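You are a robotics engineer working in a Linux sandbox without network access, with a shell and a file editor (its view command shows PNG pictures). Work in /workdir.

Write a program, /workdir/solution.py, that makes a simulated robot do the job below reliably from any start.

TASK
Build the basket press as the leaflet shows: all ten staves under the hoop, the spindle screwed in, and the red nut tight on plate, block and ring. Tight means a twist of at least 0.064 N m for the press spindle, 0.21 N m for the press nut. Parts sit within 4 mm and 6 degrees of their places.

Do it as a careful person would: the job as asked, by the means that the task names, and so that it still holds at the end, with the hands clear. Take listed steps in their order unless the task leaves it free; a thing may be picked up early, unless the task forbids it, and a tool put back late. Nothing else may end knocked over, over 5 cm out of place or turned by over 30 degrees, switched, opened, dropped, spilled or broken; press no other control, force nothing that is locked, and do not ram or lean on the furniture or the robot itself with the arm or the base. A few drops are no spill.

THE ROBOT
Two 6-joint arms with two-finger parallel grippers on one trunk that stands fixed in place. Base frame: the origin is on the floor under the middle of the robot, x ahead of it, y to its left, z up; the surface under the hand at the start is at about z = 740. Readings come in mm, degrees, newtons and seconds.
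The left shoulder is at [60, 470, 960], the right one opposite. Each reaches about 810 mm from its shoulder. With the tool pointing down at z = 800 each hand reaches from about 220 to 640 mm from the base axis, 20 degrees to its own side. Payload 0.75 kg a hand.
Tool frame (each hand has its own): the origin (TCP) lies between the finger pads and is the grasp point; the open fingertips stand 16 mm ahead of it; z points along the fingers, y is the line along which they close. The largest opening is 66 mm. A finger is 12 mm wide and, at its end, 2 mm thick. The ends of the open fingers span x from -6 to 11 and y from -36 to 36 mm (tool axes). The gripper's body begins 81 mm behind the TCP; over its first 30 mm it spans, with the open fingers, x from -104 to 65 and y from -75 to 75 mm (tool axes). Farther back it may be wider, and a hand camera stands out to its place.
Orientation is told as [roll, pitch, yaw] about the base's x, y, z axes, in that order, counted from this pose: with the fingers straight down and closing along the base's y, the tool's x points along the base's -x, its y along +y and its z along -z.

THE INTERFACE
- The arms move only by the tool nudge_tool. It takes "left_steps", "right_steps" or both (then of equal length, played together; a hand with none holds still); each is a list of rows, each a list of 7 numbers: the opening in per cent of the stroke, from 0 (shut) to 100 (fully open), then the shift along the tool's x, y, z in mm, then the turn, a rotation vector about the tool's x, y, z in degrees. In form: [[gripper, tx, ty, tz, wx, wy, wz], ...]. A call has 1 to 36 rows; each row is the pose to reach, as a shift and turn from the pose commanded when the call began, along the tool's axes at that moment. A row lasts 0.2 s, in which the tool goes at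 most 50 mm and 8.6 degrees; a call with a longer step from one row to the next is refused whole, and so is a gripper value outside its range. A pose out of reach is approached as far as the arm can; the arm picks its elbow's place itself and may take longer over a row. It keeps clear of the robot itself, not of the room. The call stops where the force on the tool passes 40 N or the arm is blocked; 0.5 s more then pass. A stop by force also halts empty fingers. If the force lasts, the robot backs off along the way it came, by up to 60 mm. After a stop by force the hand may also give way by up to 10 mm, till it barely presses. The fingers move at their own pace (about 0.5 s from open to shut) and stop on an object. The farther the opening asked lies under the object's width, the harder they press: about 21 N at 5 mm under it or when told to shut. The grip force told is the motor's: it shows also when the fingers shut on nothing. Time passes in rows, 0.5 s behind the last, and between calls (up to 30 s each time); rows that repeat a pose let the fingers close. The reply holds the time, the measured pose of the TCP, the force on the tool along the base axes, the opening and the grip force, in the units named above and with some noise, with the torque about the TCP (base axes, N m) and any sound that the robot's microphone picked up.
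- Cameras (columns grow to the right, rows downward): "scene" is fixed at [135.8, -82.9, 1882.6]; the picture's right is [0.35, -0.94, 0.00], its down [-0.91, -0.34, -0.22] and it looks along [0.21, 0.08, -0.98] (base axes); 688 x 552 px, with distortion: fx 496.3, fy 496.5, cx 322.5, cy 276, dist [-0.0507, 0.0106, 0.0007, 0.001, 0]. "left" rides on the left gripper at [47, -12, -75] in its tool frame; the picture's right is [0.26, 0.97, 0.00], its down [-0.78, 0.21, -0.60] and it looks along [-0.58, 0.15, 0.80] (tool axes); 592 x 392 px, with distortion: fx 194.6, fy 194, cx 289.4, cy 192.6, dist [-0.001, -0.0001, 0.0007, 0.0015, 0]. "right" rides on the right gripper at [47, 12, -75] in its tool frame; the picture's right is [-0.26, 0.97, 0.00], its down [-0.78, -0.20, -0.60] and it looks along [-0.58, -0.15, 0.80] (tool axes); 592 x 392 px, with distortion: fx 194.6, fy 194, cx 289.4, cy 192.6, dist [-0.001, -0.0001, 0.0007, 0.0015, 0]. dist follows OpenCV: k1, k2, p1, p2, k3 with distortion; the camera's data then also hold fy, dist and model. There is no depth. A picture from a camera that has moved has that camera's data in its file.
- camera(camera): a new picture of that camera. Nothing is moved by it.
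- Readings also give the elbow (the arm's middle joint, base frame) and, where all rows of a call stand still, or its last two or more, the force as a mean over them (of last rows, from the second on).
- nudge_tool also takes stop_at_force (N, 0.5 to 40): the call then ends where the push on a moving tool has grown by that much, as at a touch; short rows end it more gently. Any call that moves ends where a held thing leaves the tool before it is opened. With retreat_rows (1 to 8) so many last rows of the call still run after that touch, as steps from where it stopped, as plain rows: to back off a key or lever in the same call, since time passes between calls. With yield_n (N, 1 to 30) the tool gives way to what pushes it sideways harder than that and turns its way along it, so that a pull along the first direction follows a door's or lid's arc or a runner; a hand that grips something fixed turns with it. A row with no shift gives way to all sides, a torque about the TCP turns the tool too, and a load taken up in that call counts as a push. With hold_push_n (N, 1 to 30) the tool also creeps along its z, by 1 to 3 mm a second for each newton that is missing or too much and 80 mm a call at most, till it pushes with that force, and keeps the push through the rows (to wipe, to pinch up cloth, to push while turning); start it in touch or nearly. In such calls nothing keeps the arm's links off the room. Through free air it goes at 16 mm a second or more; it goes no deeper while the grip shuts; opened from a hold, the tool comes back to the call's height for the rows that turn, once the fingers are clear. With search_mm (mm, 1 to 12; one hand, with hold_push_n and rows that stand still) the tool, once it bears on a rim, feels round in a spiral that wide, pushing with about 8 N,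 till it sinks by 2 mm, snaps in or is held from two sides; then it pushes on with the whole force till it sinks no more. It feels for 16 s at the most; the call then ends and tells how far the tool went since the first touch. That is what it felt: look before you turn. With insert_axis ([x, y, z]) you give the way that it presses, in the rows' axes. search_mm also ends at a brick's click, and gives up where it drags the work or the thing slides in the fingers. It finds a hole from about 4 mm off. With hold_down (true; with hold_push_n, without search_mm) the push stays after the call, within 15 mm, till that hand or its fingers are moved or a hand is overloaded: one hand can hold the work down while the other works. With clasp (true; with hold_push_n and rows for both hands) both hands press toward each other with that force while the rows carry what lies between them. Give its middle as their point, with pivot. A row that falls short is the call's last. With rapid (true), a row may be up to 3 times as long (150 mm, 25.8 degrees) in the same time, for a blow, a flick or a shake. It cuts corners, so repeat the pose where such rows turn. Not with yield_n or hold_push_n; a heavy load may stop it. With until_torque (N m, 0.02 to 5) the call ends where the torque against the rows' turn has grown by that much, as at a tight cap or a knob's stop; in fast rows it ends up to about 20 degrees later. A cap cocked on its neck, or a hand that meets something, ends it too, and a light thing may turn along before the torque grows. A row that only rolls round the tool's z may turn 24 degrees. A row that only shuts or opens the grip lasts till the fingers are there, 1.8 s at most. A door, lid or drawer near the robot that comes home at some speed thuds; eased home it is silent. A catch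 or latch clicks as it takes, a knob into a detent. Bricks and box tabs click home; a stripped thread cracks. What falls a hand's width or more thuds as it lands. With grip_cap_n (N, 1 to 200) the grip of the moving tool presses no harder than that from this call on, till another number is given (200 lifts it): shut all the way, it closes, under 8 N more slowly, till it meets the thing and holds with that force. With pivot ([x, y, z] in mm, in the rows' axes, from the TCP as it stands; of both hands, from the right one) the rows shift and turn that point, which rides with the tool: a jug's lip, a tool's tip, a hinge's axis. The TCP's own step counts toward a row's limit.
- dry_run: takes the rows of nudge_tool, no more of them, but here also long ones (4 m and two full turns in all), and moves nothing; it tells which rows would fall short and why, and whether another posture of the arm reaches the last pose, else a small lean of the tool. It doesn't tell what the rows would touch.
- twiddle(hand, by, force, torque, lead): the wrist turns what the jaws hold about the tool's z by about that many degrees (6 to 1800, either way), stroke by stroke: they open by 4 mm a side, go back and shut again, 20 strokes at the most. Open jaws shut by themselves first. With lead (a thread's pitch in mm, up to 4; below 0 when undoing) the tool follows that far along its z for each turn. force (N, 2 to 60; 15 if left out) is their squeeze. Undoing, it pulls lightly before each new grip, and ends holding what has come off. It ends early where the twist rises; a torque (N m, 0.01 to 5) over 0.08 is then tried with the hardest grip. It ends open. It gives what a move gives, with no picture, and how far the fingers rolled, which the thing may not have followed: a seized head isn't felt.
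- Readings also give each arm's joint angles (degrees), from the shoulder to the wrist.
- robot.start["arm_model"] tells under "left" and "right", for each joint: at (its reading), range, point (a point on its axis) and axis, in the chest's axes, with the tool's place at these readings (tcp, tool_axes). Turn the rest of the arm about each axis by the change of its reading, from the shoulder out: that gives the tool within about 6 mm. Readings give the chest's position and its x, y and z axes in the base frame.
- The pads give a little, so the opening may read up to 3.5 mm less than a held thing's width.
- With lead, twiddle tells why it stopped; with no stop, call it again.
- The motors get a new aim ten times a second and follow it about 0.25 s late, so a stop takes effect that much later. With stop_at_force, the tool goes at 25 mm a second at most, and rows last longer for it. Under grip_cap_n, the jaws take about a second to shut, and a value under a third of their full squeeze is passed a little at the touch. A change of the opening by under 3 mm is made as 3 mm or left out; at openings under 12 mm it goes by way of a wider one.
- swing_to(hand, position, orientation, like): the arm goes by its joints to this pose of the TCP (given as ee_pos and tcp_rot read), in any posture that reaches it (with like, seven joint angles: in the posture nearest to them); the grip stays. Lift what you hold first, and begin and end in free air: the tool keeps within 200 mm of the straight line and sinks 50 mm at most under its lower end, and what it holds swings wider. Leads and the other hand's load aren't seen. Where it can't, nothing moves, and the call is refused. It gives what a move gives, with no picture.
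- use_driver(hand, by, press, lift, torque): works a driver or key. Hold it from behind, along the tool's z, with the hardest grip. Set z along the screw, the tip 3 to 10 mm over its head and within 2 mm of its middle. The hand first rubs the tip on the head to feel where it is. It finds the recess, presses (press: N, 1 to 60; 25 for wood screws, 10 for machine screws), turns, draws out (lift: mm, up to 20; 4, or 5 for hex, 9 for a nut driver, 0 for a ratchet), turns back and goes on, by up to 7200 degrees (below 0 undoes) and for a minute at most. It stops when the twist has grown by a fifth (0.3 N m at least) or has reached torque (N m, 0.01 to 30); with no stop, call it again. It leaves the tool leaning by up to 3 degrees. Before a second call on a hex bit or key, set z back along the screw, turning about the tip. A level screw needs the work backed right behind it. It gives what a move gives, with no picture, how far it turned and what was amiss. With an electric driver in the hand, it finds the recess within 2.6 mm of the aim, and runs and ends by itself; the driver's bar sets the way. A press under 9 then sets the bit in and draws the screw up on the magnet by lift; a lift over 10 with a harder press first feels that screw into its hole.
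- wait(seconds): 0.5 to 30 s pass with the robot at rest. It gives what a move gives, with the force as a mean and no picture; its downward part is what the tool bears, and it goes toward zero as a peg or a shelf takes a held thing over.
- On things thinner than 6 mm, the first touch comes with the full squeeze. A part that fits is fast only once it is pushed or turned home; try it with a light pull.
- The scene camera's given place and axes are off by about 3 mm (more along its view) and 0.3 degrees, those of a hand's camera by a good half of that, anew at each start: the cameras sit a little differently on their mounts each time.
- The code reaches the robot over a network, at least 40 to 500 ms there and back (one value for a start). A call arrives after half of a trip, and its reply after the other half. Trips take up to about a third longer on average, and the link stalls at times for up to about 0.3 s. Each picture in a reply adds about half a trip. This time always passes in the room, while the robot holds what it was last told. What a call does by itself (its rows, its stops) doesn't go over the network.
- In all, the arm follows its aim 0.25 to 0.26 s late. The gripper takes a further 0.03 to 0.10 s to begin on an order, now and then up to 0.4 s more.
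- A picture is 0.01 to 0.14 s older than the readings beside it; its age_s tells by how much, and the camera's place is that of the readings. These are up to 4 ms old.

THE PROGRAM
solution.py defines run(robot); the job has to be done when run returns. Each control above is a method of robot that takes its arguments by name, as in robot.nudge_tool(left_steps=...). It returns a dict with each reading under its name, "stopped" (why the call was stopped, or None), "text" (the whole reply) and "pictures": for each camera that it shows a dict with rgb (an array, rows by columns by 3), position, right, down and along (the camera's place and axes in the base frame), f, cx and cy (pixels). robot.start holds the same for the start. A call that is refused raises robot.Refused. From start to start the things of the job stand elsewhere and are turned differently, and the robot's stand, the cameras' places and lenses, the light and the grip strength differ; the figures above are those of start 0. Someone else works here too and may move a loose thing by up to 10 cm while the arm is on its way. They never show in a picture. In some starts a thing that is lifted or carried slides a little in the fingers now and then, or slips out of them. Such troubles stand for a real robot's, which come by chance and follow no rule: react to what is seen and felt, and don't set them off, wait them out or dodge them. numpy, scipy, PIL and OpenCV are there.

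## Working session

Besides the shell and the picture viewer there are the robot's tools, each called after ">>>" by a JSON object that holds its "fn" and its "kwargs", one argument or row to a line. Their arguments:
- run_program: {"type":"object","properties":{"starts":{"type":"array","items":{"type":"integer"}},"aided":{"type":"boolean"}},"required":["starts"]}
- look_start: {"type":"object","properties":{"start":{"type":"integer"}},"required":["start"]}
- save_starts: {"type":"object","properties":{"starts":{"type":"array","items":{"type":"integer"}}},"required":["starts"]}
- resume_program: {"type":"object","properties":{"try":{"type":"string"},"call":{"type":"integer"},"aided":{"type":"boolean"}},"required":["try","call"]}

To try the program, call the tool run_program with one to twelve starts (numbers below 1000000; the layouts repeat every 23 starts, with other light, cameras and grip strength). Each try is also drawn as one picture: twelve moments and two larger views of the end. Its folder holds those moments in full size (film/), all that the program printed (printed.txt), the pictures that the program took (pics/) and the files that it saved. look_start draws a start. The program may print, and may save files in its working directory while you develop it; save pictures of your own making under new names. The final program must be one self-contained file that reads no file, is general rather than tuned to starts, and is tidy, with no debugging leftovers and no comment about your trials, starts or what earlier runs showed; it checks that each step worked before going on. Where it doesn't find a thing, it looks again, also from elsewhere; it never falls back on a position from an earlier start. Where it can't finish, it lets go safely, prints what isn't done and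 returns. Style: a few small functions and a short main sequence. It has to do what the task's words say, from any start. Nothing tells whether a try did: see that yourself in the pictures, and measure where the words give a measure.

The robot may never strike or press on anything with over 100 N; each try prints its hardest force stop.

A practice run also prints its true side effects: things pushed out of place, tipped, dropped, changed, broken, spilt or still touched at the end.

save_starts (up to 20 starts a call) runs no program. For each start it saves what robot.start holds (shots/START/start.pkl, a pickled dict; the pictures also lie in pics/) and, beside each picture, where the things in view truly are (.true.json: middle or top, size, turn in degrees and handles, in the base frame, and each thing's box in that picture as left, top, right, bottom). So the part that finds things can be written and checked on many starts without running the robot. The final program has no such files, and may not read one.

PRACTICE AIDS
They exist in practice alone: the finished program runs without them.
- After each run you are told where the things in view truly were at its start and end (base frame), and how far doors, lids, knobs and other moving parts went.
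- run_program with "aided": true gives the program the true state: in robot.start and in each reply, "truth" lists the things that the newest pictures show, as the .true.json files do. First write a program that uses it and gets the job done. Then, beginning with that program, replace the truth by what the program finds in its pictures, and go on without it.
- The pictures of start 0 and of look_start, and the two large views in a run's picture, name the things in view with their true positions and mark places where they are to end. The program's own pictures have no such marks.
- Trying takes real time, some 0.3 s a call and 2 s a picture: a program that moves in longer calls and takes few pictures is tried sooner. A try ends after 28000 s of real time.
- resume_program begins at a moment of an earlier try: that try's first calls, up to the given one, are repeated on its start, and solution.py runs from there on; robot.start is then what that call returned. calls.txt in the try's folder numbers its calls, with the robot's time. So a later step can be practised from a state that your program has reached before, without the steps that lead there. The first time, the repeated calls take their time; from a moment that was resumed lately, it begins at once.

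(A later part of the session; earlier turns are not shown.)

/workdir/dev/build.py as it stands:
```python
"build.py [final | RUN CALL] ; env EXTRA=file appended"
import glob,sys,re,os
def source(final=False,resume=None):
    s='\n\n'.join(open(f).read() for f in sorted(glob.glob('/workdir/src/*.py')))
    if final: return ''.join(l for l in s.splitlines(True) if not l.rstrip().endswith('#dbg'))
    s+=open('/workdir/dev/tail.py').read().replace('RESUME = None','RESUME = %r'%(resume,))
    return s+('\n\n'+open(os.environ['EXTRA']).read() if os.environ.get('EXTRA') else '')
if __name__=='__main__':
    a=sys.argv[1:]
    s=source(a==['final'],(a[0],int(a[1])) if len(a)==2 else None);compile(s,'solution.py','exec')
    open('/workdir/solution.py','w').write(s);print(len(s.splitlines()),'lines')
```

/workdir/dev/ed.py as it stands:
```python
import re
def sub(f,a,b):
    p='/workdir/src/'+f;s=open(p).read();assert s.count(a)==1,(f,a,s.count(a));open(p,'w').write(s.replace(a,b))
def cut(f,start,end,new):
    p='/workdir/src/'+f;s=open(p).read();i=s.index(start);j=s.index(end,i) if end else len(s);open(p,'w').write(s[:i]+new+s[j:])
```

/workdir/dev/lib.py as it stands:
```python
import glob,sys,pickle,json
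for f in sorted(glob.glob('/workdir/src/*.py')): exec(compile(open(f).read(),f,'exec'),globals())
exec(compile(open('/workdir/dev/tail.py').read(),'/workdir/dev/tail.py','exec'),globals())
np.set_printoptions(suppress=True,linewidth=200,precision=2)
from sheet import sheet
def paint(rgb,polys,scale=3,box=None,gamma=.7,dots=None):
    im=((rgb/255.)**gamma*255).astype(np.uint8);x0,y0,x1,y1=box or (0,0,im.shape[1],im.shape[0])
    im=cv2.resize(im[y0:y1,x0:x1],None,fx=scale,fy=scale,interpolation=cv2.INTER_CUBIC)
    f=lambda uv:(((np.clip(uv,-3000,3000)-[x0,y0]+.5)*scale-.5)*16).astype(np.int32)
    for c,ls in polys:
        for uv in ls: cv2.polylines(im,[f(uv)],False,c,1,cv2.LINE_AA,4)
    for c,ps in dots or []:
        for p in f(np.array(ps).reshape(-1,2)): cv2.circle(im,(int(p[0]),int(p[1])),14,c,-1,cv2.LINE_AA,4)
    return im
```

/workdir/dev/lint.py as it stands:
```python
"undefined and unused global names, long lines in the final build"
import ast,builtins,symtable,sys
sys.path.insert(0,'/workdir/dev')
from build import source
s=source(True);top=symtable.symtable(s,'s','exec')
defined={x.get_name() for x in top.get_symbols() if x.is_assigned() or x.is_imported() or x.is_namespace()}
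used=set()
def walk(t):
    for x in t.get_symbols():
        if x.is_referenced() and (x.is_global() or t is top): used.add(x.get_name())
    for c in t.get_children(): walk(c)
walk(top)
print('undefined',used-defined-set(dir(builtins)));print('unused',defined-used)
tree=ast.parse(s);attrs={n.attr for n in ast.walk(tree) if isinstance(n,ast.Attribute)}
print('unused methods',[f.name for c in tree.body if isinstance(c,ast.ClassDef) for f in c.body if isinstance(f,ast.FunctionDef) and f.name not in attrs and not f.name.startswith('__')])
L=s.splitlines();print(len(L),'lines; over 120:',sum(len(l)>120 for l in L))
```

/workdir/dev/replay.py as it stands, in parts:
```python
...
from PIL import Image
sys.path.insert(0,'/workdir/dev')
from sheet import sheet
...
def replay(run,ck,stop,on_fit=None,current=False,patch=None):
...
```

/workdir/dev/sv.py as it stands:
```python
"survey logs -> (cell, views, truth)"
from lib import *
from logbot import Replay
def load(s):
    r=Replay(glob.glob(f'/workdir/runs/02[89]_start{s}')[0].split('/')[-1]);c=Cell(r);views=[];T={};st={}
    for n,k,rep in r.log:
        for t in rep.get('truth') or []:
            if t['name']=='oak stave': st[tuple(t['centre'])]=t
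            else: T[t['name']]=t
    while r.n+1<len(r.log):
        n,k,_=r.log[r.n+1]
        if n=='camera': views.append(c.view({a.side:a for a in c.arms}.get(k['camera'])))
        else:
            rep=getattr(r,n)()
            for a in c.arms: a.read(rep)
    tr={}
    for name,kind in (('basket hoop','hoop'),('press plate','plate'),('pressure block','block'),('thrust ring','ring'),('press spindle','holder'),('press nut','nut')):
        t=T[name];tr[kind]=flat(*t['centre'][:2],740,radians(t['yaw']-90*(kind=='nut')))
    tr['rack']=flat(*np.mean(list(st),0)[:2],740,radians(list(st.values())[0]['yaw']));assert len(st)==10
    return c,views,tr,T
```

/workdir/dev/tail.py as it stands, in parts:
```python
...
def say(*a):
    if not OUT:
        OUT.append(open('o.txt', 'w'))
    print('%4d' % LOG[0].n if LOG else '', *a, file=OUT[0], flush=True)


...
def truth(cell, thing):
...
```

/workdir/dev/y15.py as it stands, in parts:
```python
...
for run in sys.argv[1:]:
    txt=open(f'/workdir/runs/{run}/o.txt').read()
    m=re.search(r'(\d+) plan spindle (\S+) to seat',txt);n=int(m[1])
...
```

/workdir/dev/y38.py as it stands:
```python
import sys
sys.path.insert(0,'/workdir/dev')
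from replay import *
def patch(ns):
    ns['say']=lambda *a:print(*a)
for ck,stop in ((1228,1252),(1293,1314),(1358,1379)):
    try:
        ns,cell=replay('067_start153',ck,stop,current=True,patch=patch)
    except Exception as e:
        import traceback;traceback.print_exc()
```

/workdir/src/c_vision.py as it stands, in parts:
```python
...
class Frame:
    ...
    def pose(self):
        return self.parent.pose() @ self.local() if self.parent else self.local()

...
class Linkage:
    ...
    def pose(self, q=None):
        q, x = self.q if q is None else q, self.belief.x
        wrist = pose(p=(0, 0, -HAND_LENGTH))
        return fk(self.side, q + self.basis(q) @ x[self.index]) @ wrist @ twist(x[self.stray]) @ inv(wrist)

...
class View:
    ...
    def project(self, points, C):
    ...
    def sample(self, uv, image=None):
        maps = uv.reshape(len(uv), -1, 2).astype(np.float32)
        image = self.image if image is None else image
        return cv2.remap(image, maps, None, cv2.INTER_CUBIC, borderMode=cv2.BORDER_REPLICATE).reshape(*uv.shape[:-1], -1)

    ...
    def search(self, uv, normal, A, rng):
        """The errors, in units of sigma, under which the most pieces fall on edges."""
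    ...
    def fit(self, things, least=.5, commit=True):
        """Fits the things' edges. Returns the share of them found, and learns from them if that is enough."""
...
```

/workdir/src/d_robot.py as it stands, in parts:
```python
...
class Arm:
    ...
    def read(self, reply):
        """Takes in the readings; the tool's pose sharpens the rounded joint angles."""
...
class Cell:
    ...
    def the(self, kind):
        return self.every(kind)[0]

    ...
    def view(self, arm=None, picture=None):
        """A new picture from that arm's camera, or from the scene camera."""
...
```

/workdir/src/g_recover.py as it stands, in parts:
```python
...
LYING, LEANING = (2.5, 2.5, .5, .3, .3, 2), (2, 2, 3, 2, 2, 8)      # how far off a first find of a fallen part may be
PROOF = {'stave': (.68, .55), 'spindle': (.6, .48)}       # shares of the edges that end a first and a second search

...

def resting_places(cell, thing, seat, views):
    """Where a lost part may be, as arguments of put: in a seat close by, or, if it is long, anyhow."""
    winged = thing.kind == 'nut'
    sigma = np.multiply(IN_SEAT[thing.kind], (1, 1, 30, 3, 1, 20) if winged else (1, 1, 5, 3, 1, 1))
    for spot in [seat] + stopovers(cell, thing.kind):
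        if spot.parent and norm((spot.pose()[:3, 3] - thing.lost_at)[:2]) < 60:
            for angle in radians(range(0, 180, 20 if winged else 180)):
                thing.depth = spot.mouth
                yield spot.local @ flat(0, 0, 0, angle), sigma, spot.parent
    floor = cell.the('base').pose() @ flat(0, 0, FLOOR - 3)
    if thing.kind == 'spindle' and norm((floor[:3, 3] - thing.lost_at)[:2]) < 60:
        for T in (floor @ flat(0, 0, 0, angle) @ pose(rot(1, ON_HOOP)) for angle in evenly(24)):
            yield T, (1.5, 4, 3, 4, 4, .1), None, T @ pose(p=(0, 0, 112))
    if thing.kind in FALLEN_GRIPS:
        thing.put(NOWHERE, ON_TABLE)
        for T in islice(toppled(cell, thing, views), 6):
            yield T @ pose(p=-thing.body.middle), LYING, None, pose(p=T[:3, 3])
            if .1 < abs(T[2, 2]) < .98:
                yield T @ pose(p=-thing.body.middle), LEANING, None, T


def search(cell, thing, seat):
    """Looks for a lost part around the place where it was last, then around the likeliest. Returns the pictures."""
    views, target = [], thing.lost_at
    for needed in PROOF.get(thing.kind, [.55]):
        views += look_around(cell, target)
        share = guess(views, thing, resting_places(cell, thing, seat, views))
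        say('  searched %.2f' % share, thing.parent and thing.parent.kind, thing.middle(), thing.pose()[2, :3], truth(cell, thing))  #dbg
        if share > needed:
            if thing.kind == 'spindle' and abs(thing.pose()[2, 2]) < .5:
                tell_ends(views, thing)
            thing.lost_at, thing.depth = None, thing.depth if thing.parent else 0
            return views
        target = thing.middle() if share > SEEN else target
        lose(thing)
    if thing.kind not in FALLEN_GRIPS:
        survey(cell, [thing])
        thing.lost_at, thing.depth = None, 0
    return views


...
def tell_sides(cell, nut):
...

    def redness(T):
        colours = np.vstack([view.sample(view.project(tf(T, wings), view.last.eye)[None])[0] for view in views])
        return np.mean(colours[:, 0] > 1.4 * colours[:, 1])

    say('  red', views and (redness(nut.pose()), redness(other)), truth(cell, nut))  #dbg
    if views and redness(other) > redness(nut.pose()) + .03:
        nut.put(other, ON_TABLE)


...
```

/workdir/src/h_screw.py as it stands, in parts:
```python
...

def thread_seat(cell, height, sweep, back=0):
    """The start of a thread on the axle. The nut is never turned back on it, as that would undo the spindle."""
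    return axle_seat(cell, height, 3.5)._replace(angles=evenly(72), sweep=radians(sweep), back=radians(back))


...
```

```bash
cd /workdir && export OMP_NUM_THREADS=1 OPENBLAS_NUM_THREADS=1 && grep -n "nut" src/b_models.py src/f_survey.py src/c_vision.py | cut -c1-200 && cat > dev/y39.py <<'E'
import sys,re
sys.path.insert(0,'/workdir/dev')
from replay import *
run=sys.argv[1]
txt=open(f'/workdir/runs/{run}/o.txt').read()
def report(ns,views,nut,label):
    tf=ns['tf'];cloud=nut.body.cloud
    for name,pts in (('all',cloud),('hub',cloud[abs(cloud[:,0])<10]),('wings',cloud[abs(cloud[:,0])>18])):
        out=[]
        for v in views:
            if not hasattr(v,'last') or v.last is None: continue
            c=v.sample(v.project(tf(nut.pose(),pts),v.last.eye)[None])[0]
            out.append('%.2f'%np.mean(c[:,0]>1.4*c[:,1]))
        print(run,label,name,len(pts),*out)
def patch(ns):
    ns['say']=lambda *a:print(run,*a) if 'guess' in str(a[0]) and a[1]=='nut' else None
    sight=ns['sight']
    def hooked(cell,eyes,anchor,without=None):
        r=sight(cell,eyes,anchor,without)
        if without is not None and without.kind=='ring' and anchor is cell.the('base'):
            nut=cell.the('nut');seat=ns['thread_seat'](cell,132.5,46);nut.lost_at=seat.pose()[:3,3]
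            ns['guess'](r[0],nut,ns['resting_places'](cell,nut,seat,r[0]))
            report(ns,r[0],nut,'absent')
            raise Stop
        return r
    ns['sight']=hooked
def patch2(ns):
    ns['say']=lambda *a:print(run,*a) if 'guess' in str(a[0]) and a[1]=='nut' else None
    guess=ns['guess']
    def hooked(views,thing,*a,**k):
        r=guess(views,thing,*a,**k)
        if thing.kind=='nut': report(ns,views,thing,'present');raise Stop
        return r
    ns['guess']=hooked
if len(sys.argv)>2:
    for ck in map(int,sys.argv[2:]): replay(run,ck,ck+40,patch=patch2,current=True)
else:
    ck=int(re.search(r"(\d+) STEP \['the ring'\]",txt).group(1));stop=int(re.search(r"(\d+) STEP \['starting the nut'\]",txt).group(1))
    replay(run,ck,stop+1,patch=patch,current=True)
E
python3 dev/y39.py 067_start153 1228 1293 1358; for s in 146 147 150 155 ; do timeout 500 python3 dev/y39.py 067_start$s 2>&1 | cut -c1-200 ; done
```

```text
src/b_models.py:38:def nut_body():
src/b_models.py:65:    'nut': nut_body(),
src/f_survey.py:5:YAWS = {'base': range(-18, 18, 6), 'leaflet': range(-8, 9, 2), 'rack': range(0, 180, 3), 'nut': range(0, 180, 8),
067_start153     guess nut 0.52* 0.54 0.58* 0.49 0.50 0.50 0.49 0.47 0.48
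067_start153 present all 324 0.91 0.63 0.94 0.69 0.76 0.92 0.93
067_start153 present hub 96 0.93 0.65 0.86 0.76 0.88 0.95 0.94
067_start153 present wings 156 0.86 0.57 0.97 0.67 0.70 0.88 0.92
067_start153     guess nut 0.55* 0.54 0.49 0.45 0.50 0.50 0.50 0.51 0.55
067_start153 present all 324 0.68 0.79 0.62 0.96 0.59 0.55 0.73
067_start153 present hub 96 0.97 0.83 0.67 0.90 0.90 0.90 0.94
067_start153 present wings 156 0.37 0.74 0.54 0.98 0.37 0.17 0.53
067_start153     guess nut 0.55* 0.52 0.54 0.51 0.44 0.50 0.50 0.50 0.53
067_start153 present all 324 0.72 0.77 0.96 0.77 0.62 0.62 0.80
067_start153 present hub 96 0.97 0.71 0.94 0.72 0.85 0.95 0.98
067_start153 present wings 156 0.44 0.80 0.99 0.78 0.44 0.31 0.61
067_start146     guess nut 0.34* 0.30 0.33 0.36 0.32 0.42* 0.28 0.27 0.36
067_start146 absent all 324 0.10 0.11
067_start146 absent hub 96 0.12 0.16
067_start146 absent wings 156 0.07 0.12
067_start147     guess nut 0.46* 0.43 0.43 0.41 0.45 0.38 0.43 0.41 0.43
067_start147 absent all 324 0.07 0.10
067_start147 absent hub 96 0.04 0.04
067_start147 absent wings 156 0.10 0.15
067_start150     guess nut 0.40* 0.42 0.45 0.44 0.46* 0.43 0.40 0.38 0.42
067_start150 absent all 324 0.14 0.25
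067_start150 absent hub 96 0.09 0.30
067_start150 absent wings 156 0.20 0.22
067_start155     guess nut 0.44* 0.54* 0.41 0.45 0.40 0.44 0.42 0.44 0.39
067_start155 absent all 324 0.07 0.09
067_start155 absent hub 96 0.07 0.02
067_start155 absent wings 156 0.09 0.09
```

```bash
cd /workdir && sed -n 150,360p src/c_vision.py; grep -n "^def look_around" -A25 src/*.py
```

```text
def normals(pieces):
    across = (pieces[:, 2] - pieces[:, 0])[:, ::-1] * [1, -1]
    return across / norm(across, axis=1, keepdims=True)


Fit = namedtuple('Fit', 'share count surprise uv normal offset found owner eye')


class View:
    """One picture, with the frame of its camera, the things about, and each arm's joints and opening."""

    def __init__(self, picture, camera, things, stances):
        self.picture, self.camera, self.things, self.stances = picture, camera, things, stances
        self.last, self.tag = None, picture.get('tag', ('s', 0))  #dbg
        self.image = cv2.GaussianBlur(picture['rgb'].astype(np.float32), (0, 0), .6)

    def eye(self):
        link = self.camera.parent
        return link.pose(self.stances[link][0]) @ self.camera.local() if link else self.camera.pose()

    def occluders(self):
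        found = [(thing.body, thing.pose(), thing) for thing in self.things]
        for link, (q, opening) in self.stances.items():
            bodies = arm_bodies(link.side, q, opening, link.pose(q))
            found += [(body, T, link) for body, T in bodies[:1 if link is self.camera.parent else None]]
        return found

    def project(self, points, C):
        p, local = self.picture, tf(inv(C), points)
        x, y = (np.where(local[..., 2] > 1, local[..., i] / np.maximum(local[..., 2], 1), 9) for i in (0, 1))
        k1, k2, p1, p2, _ = p['dist']
        r = np.minimum(x * x + y * y, 4)
        radial = 1 + k1 * r + k2 * r * r
        return np.stack([p['f'] * (x * radial + 2 * p1 * x * y + p2 * (r + 2 * x * x)) + p['cx'],
                         p['fy'] * (y * radial + p1 * (r + 2 * y * y) + 2 * p2 * x * y) + p['cy']], -1)

    def rays(self, uv):
        """The directions, in the camera's frame, in which these pixels look."""
        p = self.picture
        lens = np.array([[p['f'], 0, p['cx']], [0, p['fy'], p['cy']], [0, 0, 1]])
        return np.c_[cv2.undistortPoints(uv[:, None], lens, np.array(p['dist']))[:, 0], np.ones(len(uv))]

    def inside(self, uv, margin=3):
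        return ((uv > margin) & (uv < np.array(self.image.shape[1::-1]) - 1 - margin)).all(-1)

    def sample(self, uv):
        maps = uv.reshape(len(uv), -1, 2).astype(np.float32)
        colours = cv2.remap(self.image, maps, None, cv2.INTER_CUBIC, borderMode=cv2.BORDER_REPLICATE)
        return colours.reshape(*uv.shape[:-1], -1)

    def pieces(self, body, T, C, length=7):
        """Short pieces of the edges that the body doesn't hide itself: three points each, in its frame."""
        eye, out = tf(inv(T), C[:3, 3]), [np.zeros((0, 3, 3))]
        for line in (line for solid in body.solids for line in solid.edges(eye)):
            line = np.linspace(*line, 13) if len(line) == 2 else line
            uv = self.project(tf(T, line), C)
            shown = self.inside(uv, -60)
            run = np.cumsum([0, *norm(np.diff(uv, axis=0), axis=1) * (shown[1:] & shown[:-1])])
            if run[-1] > 2:
                n = int(np.clip(run[-1] / length + .5, 1, 60))
                at = (np.arange(n)[:, None] + .5) / n * run[-1] + np.array([-.28, 0, .28]) * min(run[-1] / n, 10)
                out.append(np.stack([np.interp(at, run, line[:, i]) for i in range(3)], -1))
        out = np.vstack(out)
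        return out[~np.any([s.hides(eye, out[:, 1], -.6) for s in body.solids], axis=0)]

    def in_sight(self, points, C, screens):
        eye, seen = C[:3, 3], self.inside(self.project(points, C))
        for body, T, owner in screens:
            ray, to = points - eye, tf(T, body.middle) - eye
            along = (ray @ to / (ray * ray).sum(1)).clip(0, 1)
            near = seen & (norm(along[:, None] * ray - to, axis=1) < body.radius + 2)
            if near.any():
                pad = .8 if isinstance(owner, Linkage) else -.3
                hidden = [s.hides(tf(inv(T), eye), tf(inv(T), points[near]), pad) for s in body.solids]
                seen[near] = ~np.any(hidden, axis=0)
        return seen

    def visible(self, thing, C, screens):
        """The middles and the pixels of the thing's pieces that nothing hides."""
        T = thing.pose()
        points = tf(T, self.pieces(thing.body, T, C))
        uv = self.project(points, C)
        length = norm(uv[:, 2] - uv[:, 0], axis=1)
        keep = self.in_sight(points[:, 1], C, [s for s in screens if s[2] is not thing]) & (length < 10)
        return points[keep, 1], uv[keep]

    def edgelets(self, things):
        """Pixels, normals, sensitivity to every error, scale (px per mm) and owner of the visible pieces."""
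        C, moved, screens, out = self.camera.pose(), self.camera.motion(), self.occluders(), []
        for k, thing in enumerate(things):
            middle, uv = self.visible(thing, C, screens)
            normal = normals(uv)
            pull = ((self.project(middle[:, None] + .01 * np.eye(3), C) - uv[:, 1:2]) * normal[:, None]).sum(2) / .01
            H = np.c_[pull, np.cross(middle, pull)] @ (thing.motion() - moved)
            out.append((uv, normal, H, norm(pull, axis=1), np.full(len(uv), k)))
        return [np.concatenate(column) for column in zip(*out)]

    def contrast(self, uv, normal, reach):
        """Offsets across each piece, and the colour step there as a multiple of the least that counts."""
        s = np.arange(-reach - .5, reach + .6, .5)
        colour = self.sample(uv[:, :, None] + s[:, None] * normal[:, None, None]).mean(1)
        return s[1:-1], norm(colour[:, 2:] - colour[:, :-2], axis=2) / (3 + .025 * colour[:, 1:-1].mean(2))

    def search(self, uv, normal, A, rng):
        """The errors, in units of sigma, under which the most pieces fall on edges."""
        power, V = np.linalg.eigh(A.T @ A / len(A))
        wide = power > max([.06, *power[-9:-8]])
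        if not wide.any():
            return np.zeros(A.shape[1])
        B, V = A @ V[:, wide], V[:, wide].T
        reach = int(np.clip(3.5 * np.percentile(norm(B, axis=1), 90), 3, 40))
        step = self.contrast(uv, normal, reach)[1]
        step = step / (step + 2.5)
        step = (step - cv2.blur(step, (17, 1))).astype(np.float32)
        rows, pixel = np.arange(len(A)), 1 / np.sqrt(power[wide])
        swarm = np.r_[np.zeros((1, len(V))), rng.normal(size=(2500, len(V))) * 1.3]
        for blur, kept in ((1.2, 60), (1, 30), (.7, 15), (.4, 8), (.2, 1)):
            at = np.rint(2 * (swarm @ B.T + reach)).astype(int).clip(0, 4 * reach)
            score = cv2.GaussianBlur(step, (11, 1), 2 * blur)[rows, at].sum(1) - .2 * (swarm ** 2).sum(1)
            best = swarm[np.argsort(-score)[:kept]]
            jitter = np.minimum(pixel * 1.2 * blur, .5)
            swarm = np.r_[best, best[rng.integers(kept, size=700)] + rng.normal(size=(700, len(V))) * jitter]
        return best[0] @ V

    def peaks(self, uv, normal):
        """For each piece the offset and strength of the nearest edge."""
        s, step = self.contrast(uv, normal, 3)
        before, here, after = step[:, :-2], step[:, 1:-1], step[:, 2:]
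        merit = np.where((here >= before) & (here > after), np.sqrt(here) * np.exp(-s[1:-1] ** 2 / 3), 0)
        rows, i = np.arange(len(uv)), merit.argmax(1)
        a, b, c = before[rows, i], here[rows, i], after[rows, i]
        return s[i + 1] + (.25 * (c - a) / np.maximum(2 * b - a - c, 1e-6)).clip(-.3, .3), b * (merit[rows, i] > 0)

    def fit(self, things, least=.5, commit=True):
        """Fits the things' edges. Returns the share of them found, and learns from them if that is enough."""
        link = self.camera.parent
        if link is None:
            return self.adjust(things, least, commit)
        now = link.q
        link.note(self.stances[link][0])
        share = self.adjust(things, least, commit)
        link.note(now)
        return share

    def adjust(self, things, least, commit):
        belief = self.camera.belief
        self.last = None  #dbg
        start, rng = belief.x, np.random.default_rng(0)
        uv, normal, H, scale, owner = self.edgelets(things)
        if len(uv) < 6:
            return None
        used = np.flatnonzero(abs(H).max(0) > 1e-6)
        values, vectors = np.linalg.eigh(belief.P[np.ix_(used, used)] * np.outer(*[abs(H[:, used]).max(0)] * 2))
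        vectors, values = vectors[:, values > 1e-6], values[values > 1e-6]
        root = belief.P[:, used] @ (abs(H[:, used]).max(0)[:, None] * vectors / np.sqrt(values))
        z = self.search(uv, normal, H @ root, rng)
        for _ in range(3):
            belief.x = start + root @ z
            uv, normal, H, scale, owner = self.edgelets(things)
            if len(uv) < 6:
                belief.x = start
                return None
            offset, strength = self.peaks(uv, normal)
            A, left, spread = H @ root, offset, np.hypot(.3, .2 * scale)
            wanted, trust = offset + A @ z, strength ** 2 / (strength ** 2 + 3) / (1.5 * spread) ** 2
            for _ in range(4):
                weight = trust / (1 + (left / (1.5 * spread)) ** 2) ** 2
                information = np.eye(len(z)) + A.T @ (weight[:, None] * A)
                z = np.linalg.solve(information, A.T @ (weight * wanted))
                left = wanted - A @ z
        found = (strength > 1) & (abs(left) < 2 * spread)
        self.last = Fit(found.mean(), found.sum(), norm(z), uv[:, 1], normal, offset, found, owner, self.camera.pose())
        belief.x = start
        if found.mean() >= least and commit:
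            belief.x = start + root @ z
            belief.P = belief.P - root @ (np.eye(len(z)) - np.linalg.inv(information)) @ root.T
        return found.mean()


def fit_all(views, things, least=.5):
    """Fits the things in several pictures, the clearest first. Returns the share of their edges found."""
    if len(views) > 2:
        trials = [(view.last.count * share ** 3, view) for view in views if (share := view.fit(things, commit=False))]
        views = [view for _, view in sorted(trials, key=lambda trial: -trial[0])]
    found = [view.last.found for view in views if view.fit(things, least) is not None]
    return sum(map(sum, found)) / (sum(map(len, found)) + 5)


def refit(views, things, loose):
    """As fit_all, but takes the loose frames to have moved where that explains clearly more edges."""
    belief, best = things[0].belief, (-1,)
    x, P = belief.x, belief.P
    tried = []  #dbg
    for scale in (0, 2, 5) if loose else (0,):
        belief.x, belief.P = x, P
        for frame in loose:
            frame.loosen(scale)
        share = fit_all(views, things)
        tried.append('%.2f' % share)  #dbg
        if share > best[0] + .08:
            best = share, belief.x, belief.P
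            tried[-1] += '*'  #dbg
        if best[0] > (.55 if scale else .72):
            break
    share, belief.x, belief.P = best
    say('    fit', things[0].kind, len(things), *tried, *[v.last and '%s%d:%.2f/%d' % (v.tag[0][0], v.tag[1], v.last.share, len(v.last.found)) for v in views])  #dbg
    return share


src/f_survey.py:118:def look_around(cell, target):
src/f_survey.py-119-    """Pictures of a place from directions that lie far apart, never twice the same."""
src/f_survey.py-120-    for arm in cell.arms:
src/f_survey.py-121-        park(cell, arm)
src/f_survey.py-122-    views, target = [cell.view()], target + cell.rng.normal(size=3) * 10
src/f_survey.py-123-    for arm, count in zip(sorted(cell.arms, key=lambda arm: -norm(target - SHOULDER[arm.side])), (4, 7)):
src/f_survey.py-124-        def novelty(q):
src/f_survey.py-125-            ray = unit(tf(arm.link.pose(q), arm.mount[:3, 3]) - target)
src/f_survey.py-126-            apart = min(norm(ray - unit(view.eye()[:3, 3] - target)) for view in views)
src/f_survey.py-127-            return apart + ray[2] / 2 + cell.rng.random() / 10
src/f_survey.py-128-
src/f_survey.py-129-        postures = list(viewpoints(Space(cell, arm), target, (260, 340)))
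src/f_survey.py-130-        while postures and len(views) < count:
src/f_survey.py-131-            postures.sort(key=novelty)
src/f_survey.py-132-            with suppress(Trouble):
src/f_survey.py-133-                travel(cell, arm, postures.pop())
src/f_survey.py-134-                views.append(cell.view(arm))
src/f_survey.py-135-                refit(views[-1:], cell.landmarks(), [arm.link])
src/f_survey.py-136-        park(cell, arm)
src/f_survey.py-137-    return views
src/f_survey.py-138-
src/f_survey.py-139-
src/f_survey.py-140-def survey(cell, things):
src/f_survey.py-141-    """Finds these things, wherever they stand. Till then the arms keep above all that may be on the table."""
src/f_survey.py-142-    views = []
src/f_survey.py-143-    cell.fences.append(UNSEEN)
```

```bash
cd /workdir && export OMP_NUM_THREADS=1 OPENBLAS_NUM_THREADS=1 && python3 - <<'E'
import sys
sys.path.insert(0,'dev')
from ed import *
sub('g_recover.py', """PROOF = {'stave': (.68, .55), 'spindle': (.6, .48)}       # shares of the edges that end a first and a second search""",
"""PROOF = {'stave': (.68, .55), 'spindle': (.6, .48), 'nut': (.47,)}  # shares that end a first and a second search""")
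sub('g_recover.py', """def search(cell, thing, seat):
""", '''def redness(views, points):
    """The share of these points that look red in pictures that have just been fitted."""
    colours = np.vstack([view.sample(view.project(points, view.last.eye)[None])[0] for view in views])
    return np.mean(colours[:, 0] > 1.4 * colours[:, 1])


def search(cell, thing, seat):
''')
sub('g_recover.py', """        share = guess(views, thing, resting_places(cell, thing, seat, views))
""", """        share = guess(views, thing, resting_places(cell, thing, seat, views))
        if thing.kind == 'nut' and share > 0:     # the edges of what lies under it are easily taken for its own
            share = redness([view for view in views if view.fit([thing], 1)], tf(thing.pose(), thing.body.cloud))
""")
sub('g_recover.py', """
    def redness(T):
        colours = np.vstack([view.sample(view.project(tf(T, wings), view.last.eye)[None])[0] for view in views])
        return np.mean(colours[:, 0] > 1.4 * colours[:, 1])

    say('  red', views and (redness(nut.pose()), redness(other)), truth(cell, nut))  #dbg
    if views and redness(other) > redness(nut.pose()) + .03:
""", """    if views and redness(views, tf(other, wings)) > redness(views, tf(nut.pose(), wings)) + .03:
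""")
E
python3 dev/lint.py; sed -n '/^def redness/,/^def recover/p' src/g_recover.py; timeout 550 python3 dev/y38.py 2>&1 | grep  "guess\|searched\|DIV\|Trace\|Error" | cut -c1-220 | tail -40
```

```text
undefined set()
unused {'run'}
unused methods []
2461 lines; over 120: 0
def redness(views, points):
    """The share of these points that look red in pictures that have just been fitted."""
    colours = np.vstack([view.sample(view.project(points, view.last.eye)[None])[0] for view in views])
    return np.mean(colours[:, 0] > 1.4 * colours[:, 1])


def search(cell, thing, seat):
    """Looks for a lost part around the place where it was last, then around the likeliest. Returns the pictures."""
    views, target = [], thing.lost_at
    for needed in PROOF.get(thing.kind, [.55]):
        views += look_around(cell, target)
        share = guess(views, thing, resting_places(cell, thing, seat, views))
        if thing.kind == 'nut' and share > 0:     # the edges of what lies under it are easily taken for its own
            share = redness([view for view in views if view.fit([thing], 1)], tf(thing.pose(), thing.body.cloud))
        say('  searched %.2f' % share, thing.parent and thing.parent.kind, thing.middle(), thing.pose()[2, :3], truth(cell, thing))  #dbg
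        if share > needed:
            if thing.kind == 'spindle' and abs(thing.pose()[2, 2]) < .5:
                tell_ends(views, thing)
            thing.lost_at, thing.depth = None, thing.depth if thing.parent else 0
            return views
        target = thing.middle() if share > SEEN else target
        lose(thing)
    if thing.kind not in FALLEN_GRIPS:
        survey(cell, [thing])
        thing.lost_at, thing.depth = None, 0
    return views


def knocked_over(cell, thing, views):
    """The staves that a part has struck out of the rack as it fell."""
    racked = [t for t in cell.every('stave') if t.parent is cell.the('rack') and thing.parent is None]
    return [t for t in racked if norm(t.middle() - thing.middle()) < 130 and fit_all(views, [t]) < SEEN - .1]


def tell_sides(cell, nut):
    """Of the two ways up that the nut may stand, takes that in which its wings cover most red in new pictures."""
    views = [view for view in look_around(cell, nut.middle()) if view.fit([nut], .3)]
    wings, other = nut.body.cloud[abs(nut.body.cloud[:, 0]) > 18], nut.pose() @ overturned('nut')
    if views and redness(views, tf(other, wings)) > redness(views, tf(nut.pose(), wings)) + .03:
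        nut.put(other, ON_TABLE)


def recover(cell):
    guess nut 0.52* 0.54 0.58* 0.49 0.50 0.50 0.49 0.47 0.48
  searched 0.83 base [544.5 -69.4 926.3] [0. 0. 1.] TRUE [545. -65. 926.] yaw -58 tilt 0 (mine [-0.5 -4.4  0.3])
DIVERGED at 1251 camera nudge_tool
    guess nut 0.55* 0.54 0.49 0.45 0.50 0.50 0.50 0.51 0.55
  searched 0.70 base [544.5 -69.4 926.1] [-0. -0.  1.] TRUE [545. -65. 926.] yaw -58 tilt 0 (mine [-0.5 -4.4  0.1])
DIVERGED at 1313 camera nudge_tool
    guess nut 0.55* 0.52 0.54 0.51 0.44 0.50 0.50 0.50 0.53
  searched 0.75 base [544.6 -69.2 924.8] [-0. -0.  1.] TRUE [545. -65. 926.] yaw -58 tilt 0 (mine [-0.4 -4.2 -1.2])
DIVERGED at 1378 camera nudge_tool
```

```bash
cd /workdir && export OMP_NUM_THREADS=1 OPENBLAS_NUM_THREADS=1 && python3 dev/build.py && cat dev/dry.py | head -40 && (time timeout 560 python3 dev/dry.py 2) 2>&1 | tail -22 | cut -c1-200
```

```text
2624 lines
"whole job on the kinematic stand-in, with perfect vision: dry.py starts"
import lib,os,time,io
from lib import *
from fake import Fake
from sv import load
os.makedirs('/tmp/fake',exist_ok=True)
WIDTH=lambda:0
class Bot(Fake):
    def nudge_tool(s,until_torque=None,**k):
        r=super().nudge_tool(**k);s.strokes=getattr(s,'strokes',0)+bool(until_torque)
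        return {**r,'stopped':'the torque grew by the amount asked'} if until_torque and s.strokes>=4 else r
def one(n):
    d=f'/tmp/fake/{n}';os.makedirs(d,exist_ok=True);os.chdir(d);lib.OUT.clear();bot=Bot(n)
    sys.modules['lib']=lib
    P=json.load(open('/workdir/dev/places.json'))[str(n)]
    def find(cell,thing,views): thing.put(flat(*P[thing.kind][:2],740,P[thing.kind][2]),ON_TABLE);return True
    lib.find=find;lib.print=lambda *a,**k:print(*a,**k) if k or a[0].startswith(('Trouble','Not done')) else None;lib.guess=lambda v,t,places,*a:(t.put(*next(iter(places))),1.)[1];lib.refit=lambda *a:1.;lib.mark=lambda *a:''
    def close_on(arm,grip,name): bot.hold=lambda h:grip.width-1 if h==arm.side else bot.w[h];arm.grip(0);bot.hold=lambda h:bot.w[h] if any(a.side==h and (a.held or name=='spindle' and a.cell.undone_[0].startswith('screwing')) for a in arm.cell.arms) or bot.fresh(h) else 0.
    bot.hold=lambda h:0.
    def close_on(arm,grip,name):
        arm.grip(0);bot.w[arm.side]=arm.width=grip.width-1;bot.hold=lambda h:bot.w[h]
    lib.close_on=close_on
    st=lib.start_thread0=getattr(lib,'start_thread0',lib.start_thread)
    def start_thread(cell,arm,seat,angle,*a):
        st(cell,arm,seat,angle,*a);arm.line(seat.pose(0,angle-seat.sweep)@inv(arm.held.local()));return True
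    lib.start_thread=start_thread
    sn=lib.screw_nut0=getattr(lib,'screw_nut0',lib.screw_nut);pw=lib.pw0=getattr(lib,'pw0',lib.push_wing)
    def screw_nut(cell,nut): bot.hold=lambda h:0.;sn(cell,nut)
    lib.screw_nut=screw_nut
    lib.push_wing=lambda crank,nut,*b:pw(crank,nut,*b) or height_of(crank.arm.cell,nut)<NUT_HOME+.1
    t=time.time();lib.run(bot)
    L=open('o.txt').read().split('\n')
    print(n,'calls',bot.n,'cpu %.0f'%(time.time()-t),' '.join(re.sub(r' t=.*','',l[5:]).replace('plan ','').replace(' to seat','').replace('stave ','').replace('POCKET ','#').replace('/d0','').replace('/w10','').replace('/w28','e') for l in [re.sub(r'/z\d+| to \[(\d+)\S* +(-?\d+).*\]',lambda m:'>%s,%s'%m.groups() if m[1] else '',l) for l in L] if l[5:].startswith(('plan','TROUBLE','strokes','crank','POCKET'))),flush=True)
import re
for n in map(int,sys.argv[1:]):
    try: one(n)
    except Exception: traceback.print_exc()
2 calls 660 cpu 124 #0  L10e/t50 #4  L4e/t20 #3  L2/t20 #1  L1/t30 #2  L2/t20 #9  L2/t20>485,35 R4/t50 #8  L2/t20>485,35 R2/t40 #7  L2/t40 #6  L1/t30 #5  L2/t20 hoop R10/w16/t40/d8 spindle R3/w13/t50 

real	2m4.949s
user	2m4.261s
sys	0m0.235s
```

```bash
cd /workdir && tail -25 /tmp/fake/2/o.txt | cut -c1-200; grep -c "" /tmp/fake/2/o.txt; grep "STEP" /tmp/fake/2/o.txt
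```

```text
 670   pulled [ 0.11 -0.18 24.9 ] [0 0 0] 
 672   leave left [-9.83 22.47 43.57]
 675   placed [0. 0. 0. 0. 0. 0.] 
 675 STEP ['tightening the nut'] 
 675 crank left [-42.07  40.  ] t=1294 cpu=120
 677   approach left [0. 0. 6.]
 680   entry 196 height 12.5 
 685   entry 248 height 11.5 
 690   entry 248 height 10.5 
 695   entry 248 height 9.5 
 700   entry 248 height 8.5 
 705   entry 248 height 7.5 
 710   entry 248 height 6.5 
 715   entry 248 height 5.5 
 720   entry 248 height 4.5 
 725   entry 248 height 3.5 
 748   entry 248 height 2.5 
 771   entry 248 height 1.5 
 794   entry 248 height 0.5 
 817   entry 248 height 0.0 
 840   entry 248 height 0.0 
 840 STEP ['the last look'] 
 844   hoop [  0.   0. 127.] 
 844 STEP [] 
 845 END t=1574 cpu=124
363
   0 STEP finding the parts 
  42 STEP ['the first five staves'] 
 176 STEP ['the other five staves'] 
 379 STEP ['the hoop'] 
 410 STEP ['centring the hoop'] 
 410 STEP ['starting the spindle'] 
 449 STEP ['screwing the spindle in'] 
 533 STEP ['the plate'] 
 574 STEP ['the block'] 
 609 STEP ['the ring'] 
 641 STEP ['starting the nut'] 
 675 STEP ['tightening the nut'] 
 840 STEP ['the last look'] 
 844 STEP [] 
```

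```bash
cd /workdir && export OMP_NUM_THREADS=1 OPENBLAS_NUM_THREADS=1 && cp -r src /tmp/src_bak_17 && python3 dev/build.py final && wc solution.py && grep -n -i "dbg\|say(\|truth\|trial\|pickle\|open(\|start [0-9]\|run [0-9]\|earlier\|traceback\|import " solution.py | cut -c1-170; python3 -m pyflakes solution.py 2>&1 | head; python3 -c "
import importlib.util,time
t=time.time();s=importlib.util.spec_from_file_location('s','solution.py');m=importlib.util.module_from_spec(s);s.loader.exec_module(m);print('ok',time.time()-t)"; head -40 solution.py
```

```text
2461 lines
  2461  15557 117873 solution.py
7:from collections import defaultdict, namedtuple
8:from contextlib import suppress
9:from copy import copy
10:from functools import lru_cache
11:from itertools import islice, pairwise, product
13:import cv2
14:import numpy as np
15:from numpy import cos, pi, radians, sin
16:from numpy.linalg import norm
17:from scipy.fft import fft2, ifft2
18:from scipy.ndimage import gaussian_filter
19:from scipy.optimize import least_squares
20:from scipy.spatial import ConvexHull
21:from scipy.spatial.transform import Rotation
651:        trials = [(view.last.count * share ** 3, view) for view in views if (share := view.fit(things, commit=False))]
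652:        views = [view for _, view in sorted(trials, key=lambda trial: -trial[0])]
1383:    tried.sort(key=lambda trial: -trial[0])
1484:    belief, slack, trials = cell.belief, 24 if thing.kind == 'base' else 8, []
1489:        trials.append((fit_all(views, cell.kit(thing), .55) - .08 * (place[1] is PROPPED), place, belief.x, belief.P))
1490:        if trials[-1][0] > .8:
1492:    for share, place, *state in sorted(trials, key=lambda trial: -trial[0])[:2]:
python3.13: No module named pyflakes
ok 0.7248203754425049
"""Builds the basket press: ten staves, hoop, spindle, plate, block, ring and nut.

Every part has a small solid model. A Kalman filter fits the models' edges to the
pictures and so learns both where things are and how each arm errs. A planner picks
hand, grip and path against the same models. Units: mm, radians, newtons.
"""
from collections import defaultdict, namedtuple
from contextlib import suppress
from copy import copy
from functools import lru_cache
from itertools import islice, pairwise, product

import cv2
import numpy as np
from numpy import cos, pi, radians, sin
from numpy.linalg import norm
from scipy.fft import fft2, ifft2
from scipy.ndimage import gaussian_filter
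from scipy.optimize import least_squares
from scipy.spatial import ConvexHull
from scipy.spatial.transform import Rotation

# ---------------------------------------------------------------- poses and kinematics

UP = np.array([0, 0, 1.])
DOWNWARD = np.diag([-1., 1, -1])
SHOULDER = {'left': np.array([60., 470, 960]), 'right': np.array([60., -470, 960])}
JOINT_SIGN = {'left': np.array([-1., 1, 1, -1, 1, -1]), 'right': np.ones(6)}
JOINT_AXIS = [2, 1, 1, 2, 1, 2]
JOINT_OFFSET = [(0, 0, 0), (0, 0, 0), (59.55, 0, 300), (0, 0, 200), (0, 0, 100), (0, 0, 105)]
JOINT_LOW, JOINT_HIGH = radians([-120, -80, 26, -150, 10, -162]), radians([120, 67, 160, 150, 120, 162])
HAND_LENGTH = 199.75


def rot(axis, angle):
    c, s = cos(angle), sin(angle)
    return np.array([[[1, 0, 0], [0, c, -s], [0, s, c]], [[c, 0, s], [0, 1, 0], [-s, 0, c]],
                     [[c, -s, 0], [s, c, 0], [0, 0, 1]]][axis], float)
```

```bash
cd /workdir && grep -n "trial" src/*.py | cut -c1-220; grep -n "#" solution.py | grep -v "# ------" | sed 's/^\([0-9]*\):.*# /\1: /' | cut -c1-130
```

```text
src/c_vision.py:334:        trials = [(view.last.count * share ** 3, view) for view in views if (share := view.fit(things, commit=False))]
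src/c_vision.py:335:        views = [view for _, view in sorted(trials, key=lambda trial: -trial[0])]
src/f_fallen.py:106:    tried.sort(key=lambda trial: -trial[0])
src/f_survey.py:79:    belief, slack, trials = cell.belief, 24 if thing.kind == 'base' else 8, []
src/f_survey.py:84:        trials.append((fit_all(views, cell.kit(thing), .55) - .08 * (place[1] is PROPPED), place, belief.x, belief.P))
src/f_survey.py:85:        if trials[-1][0] > .8:
src/f_survey.py:87:    say('  find', thing.kind, [(round(float(t[0]), 2), t[1][0][:2, 3].tolist()) for t in trials])  #dbg
src/f_survey.py:88:    for share, place, *state in sorted(trials, key=lambda trial: -trial[0])[:2]:
231: heights above the table of the base's floor and of its pocket mouths
297: the ends of the fingers along the tool's x and z
298: the middle of the patch that holds a part
323: the share of a thing's edges that proves it to be there
325: How far things may be off: mm along x, y, z, and degrees about them.
696: the widest opening, and one that holds nothing
697: how far the joints yield to one N mm
698: the longest way from shoulder to wrist at which the elbow stays bent
901: the least gap kept while swinging
923: the part in the other hand shows where its fingers are
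1022: The slants are leans and turns of the hand that a lying part follows as the fingers close on it.
1070: these leave the spindle's top to the other hand
1119: where a hand camera looks past its fingers
1120: how high over the mouth a part arrives
1280: how far from the hand a part may come to rest
1408: mm per cell of the maps
1412: x, y, tilt, azimuth
1414: how far off a first find may be if the thing rests on another
1416: how far to the left of the base the next workplace begins
1495: an obstacle only: its shape is too rough to learn from
1610: the near camera cannot tell the distance of shiny steel
1677: a touch at its foot turns it in the fingers
1710: circling catches the staves that lean outward
1737: a thread may take with a jolt that stops the arm
1926: it may have been seen wrongly
1956: the lean of a spindle that has toppled inside the basket
1957: how far off a first find of a fallen part may be
1958: shares that end a first and a second search
2040: the edges of what lies under it are easily taken for its own
2092: how far behind the part the fingertips are set down
2155: N m that show it tight, a little over what is asked
2156: N on a wing, which makes .35 N m or more
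2157: N that the joints' friction feigns at the most
2158: heights of their feet over the table when tight
2159: how well its place is known after a stroke
2160: where a finger pushes on a wing: radius and height
2161: how high the fingers are lifted to pass over the wings
2162: bearings between which a stroke on the nut runs
2224: a twist that rises sooner may come from a crossed thread
2225: the arm springs back at a stop, which eases the thread
2241: on the near side the fingers' inner edge pushes
2338: mishaps in a row after which a step is given up
2441: a calculation without a result is a reason to look again, too
```

```bash
cd /workdir && export OMP_NUM_THREADS=1 OPENBLAS_NUM_THREADS=1 && grep -n "\bfits\b\|\bscored\b" src/c_vision.py src/f_survey.py | cut -c1-140; sed -i 's/\btrials\b/scored/g; s/\btrial\b/entry/g' src/c_vision.py src/f_fallen.py src/f_survey.py && sed -i 's/  # shares that end a first and a second search/  # what ends a first and a second search/' src/g_recover.py && python3 dev/lint.py && python3 dev/build.py final && grep -n "scored\|entry: " solution.py | cut -c1-160 && python3 -c "
import importlib.util,time
t=time.time();s=importlib.util.spec_from_file_location('s','solution.py');m=importlib.util.module_from_spec(s);s.loader.exec_module(m);print('ok',time.time()-t)"; cp solution.py /tmp/final_1.py; md5sum solution.py
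```

```text
undefined set()
unused {'run'}
unused methods []
2461 lines; over 120: 0
2461 lines
651:        scored = [(view.last.count * share ** 3, view) for view in views if (share := view.fit(things, commit=False))]
652:        views = [view for _, view in sorted(scored, key=lambda entry: -entry[0])]
1383:    tried.sort(key=lambda entry: -entry[0])
1484:    belief, slack, scored = cell.belief, 24 if thing.kind == 'base' else 8, []
1489:        scored.append((fit_all(views, cell.kit(thing), .55) - .08 * (place[1] is PROPPED), place, belief.x, belief.P))
1490:        if scored[-1][0] > .8:
1492:    for share, place, *state in sorted(scored, key=lambda entry: -entry[0])[:2]:
ok 0.6278076171875
db60b9b36bd8ac46e8b024eb63e18281  solution.py
```

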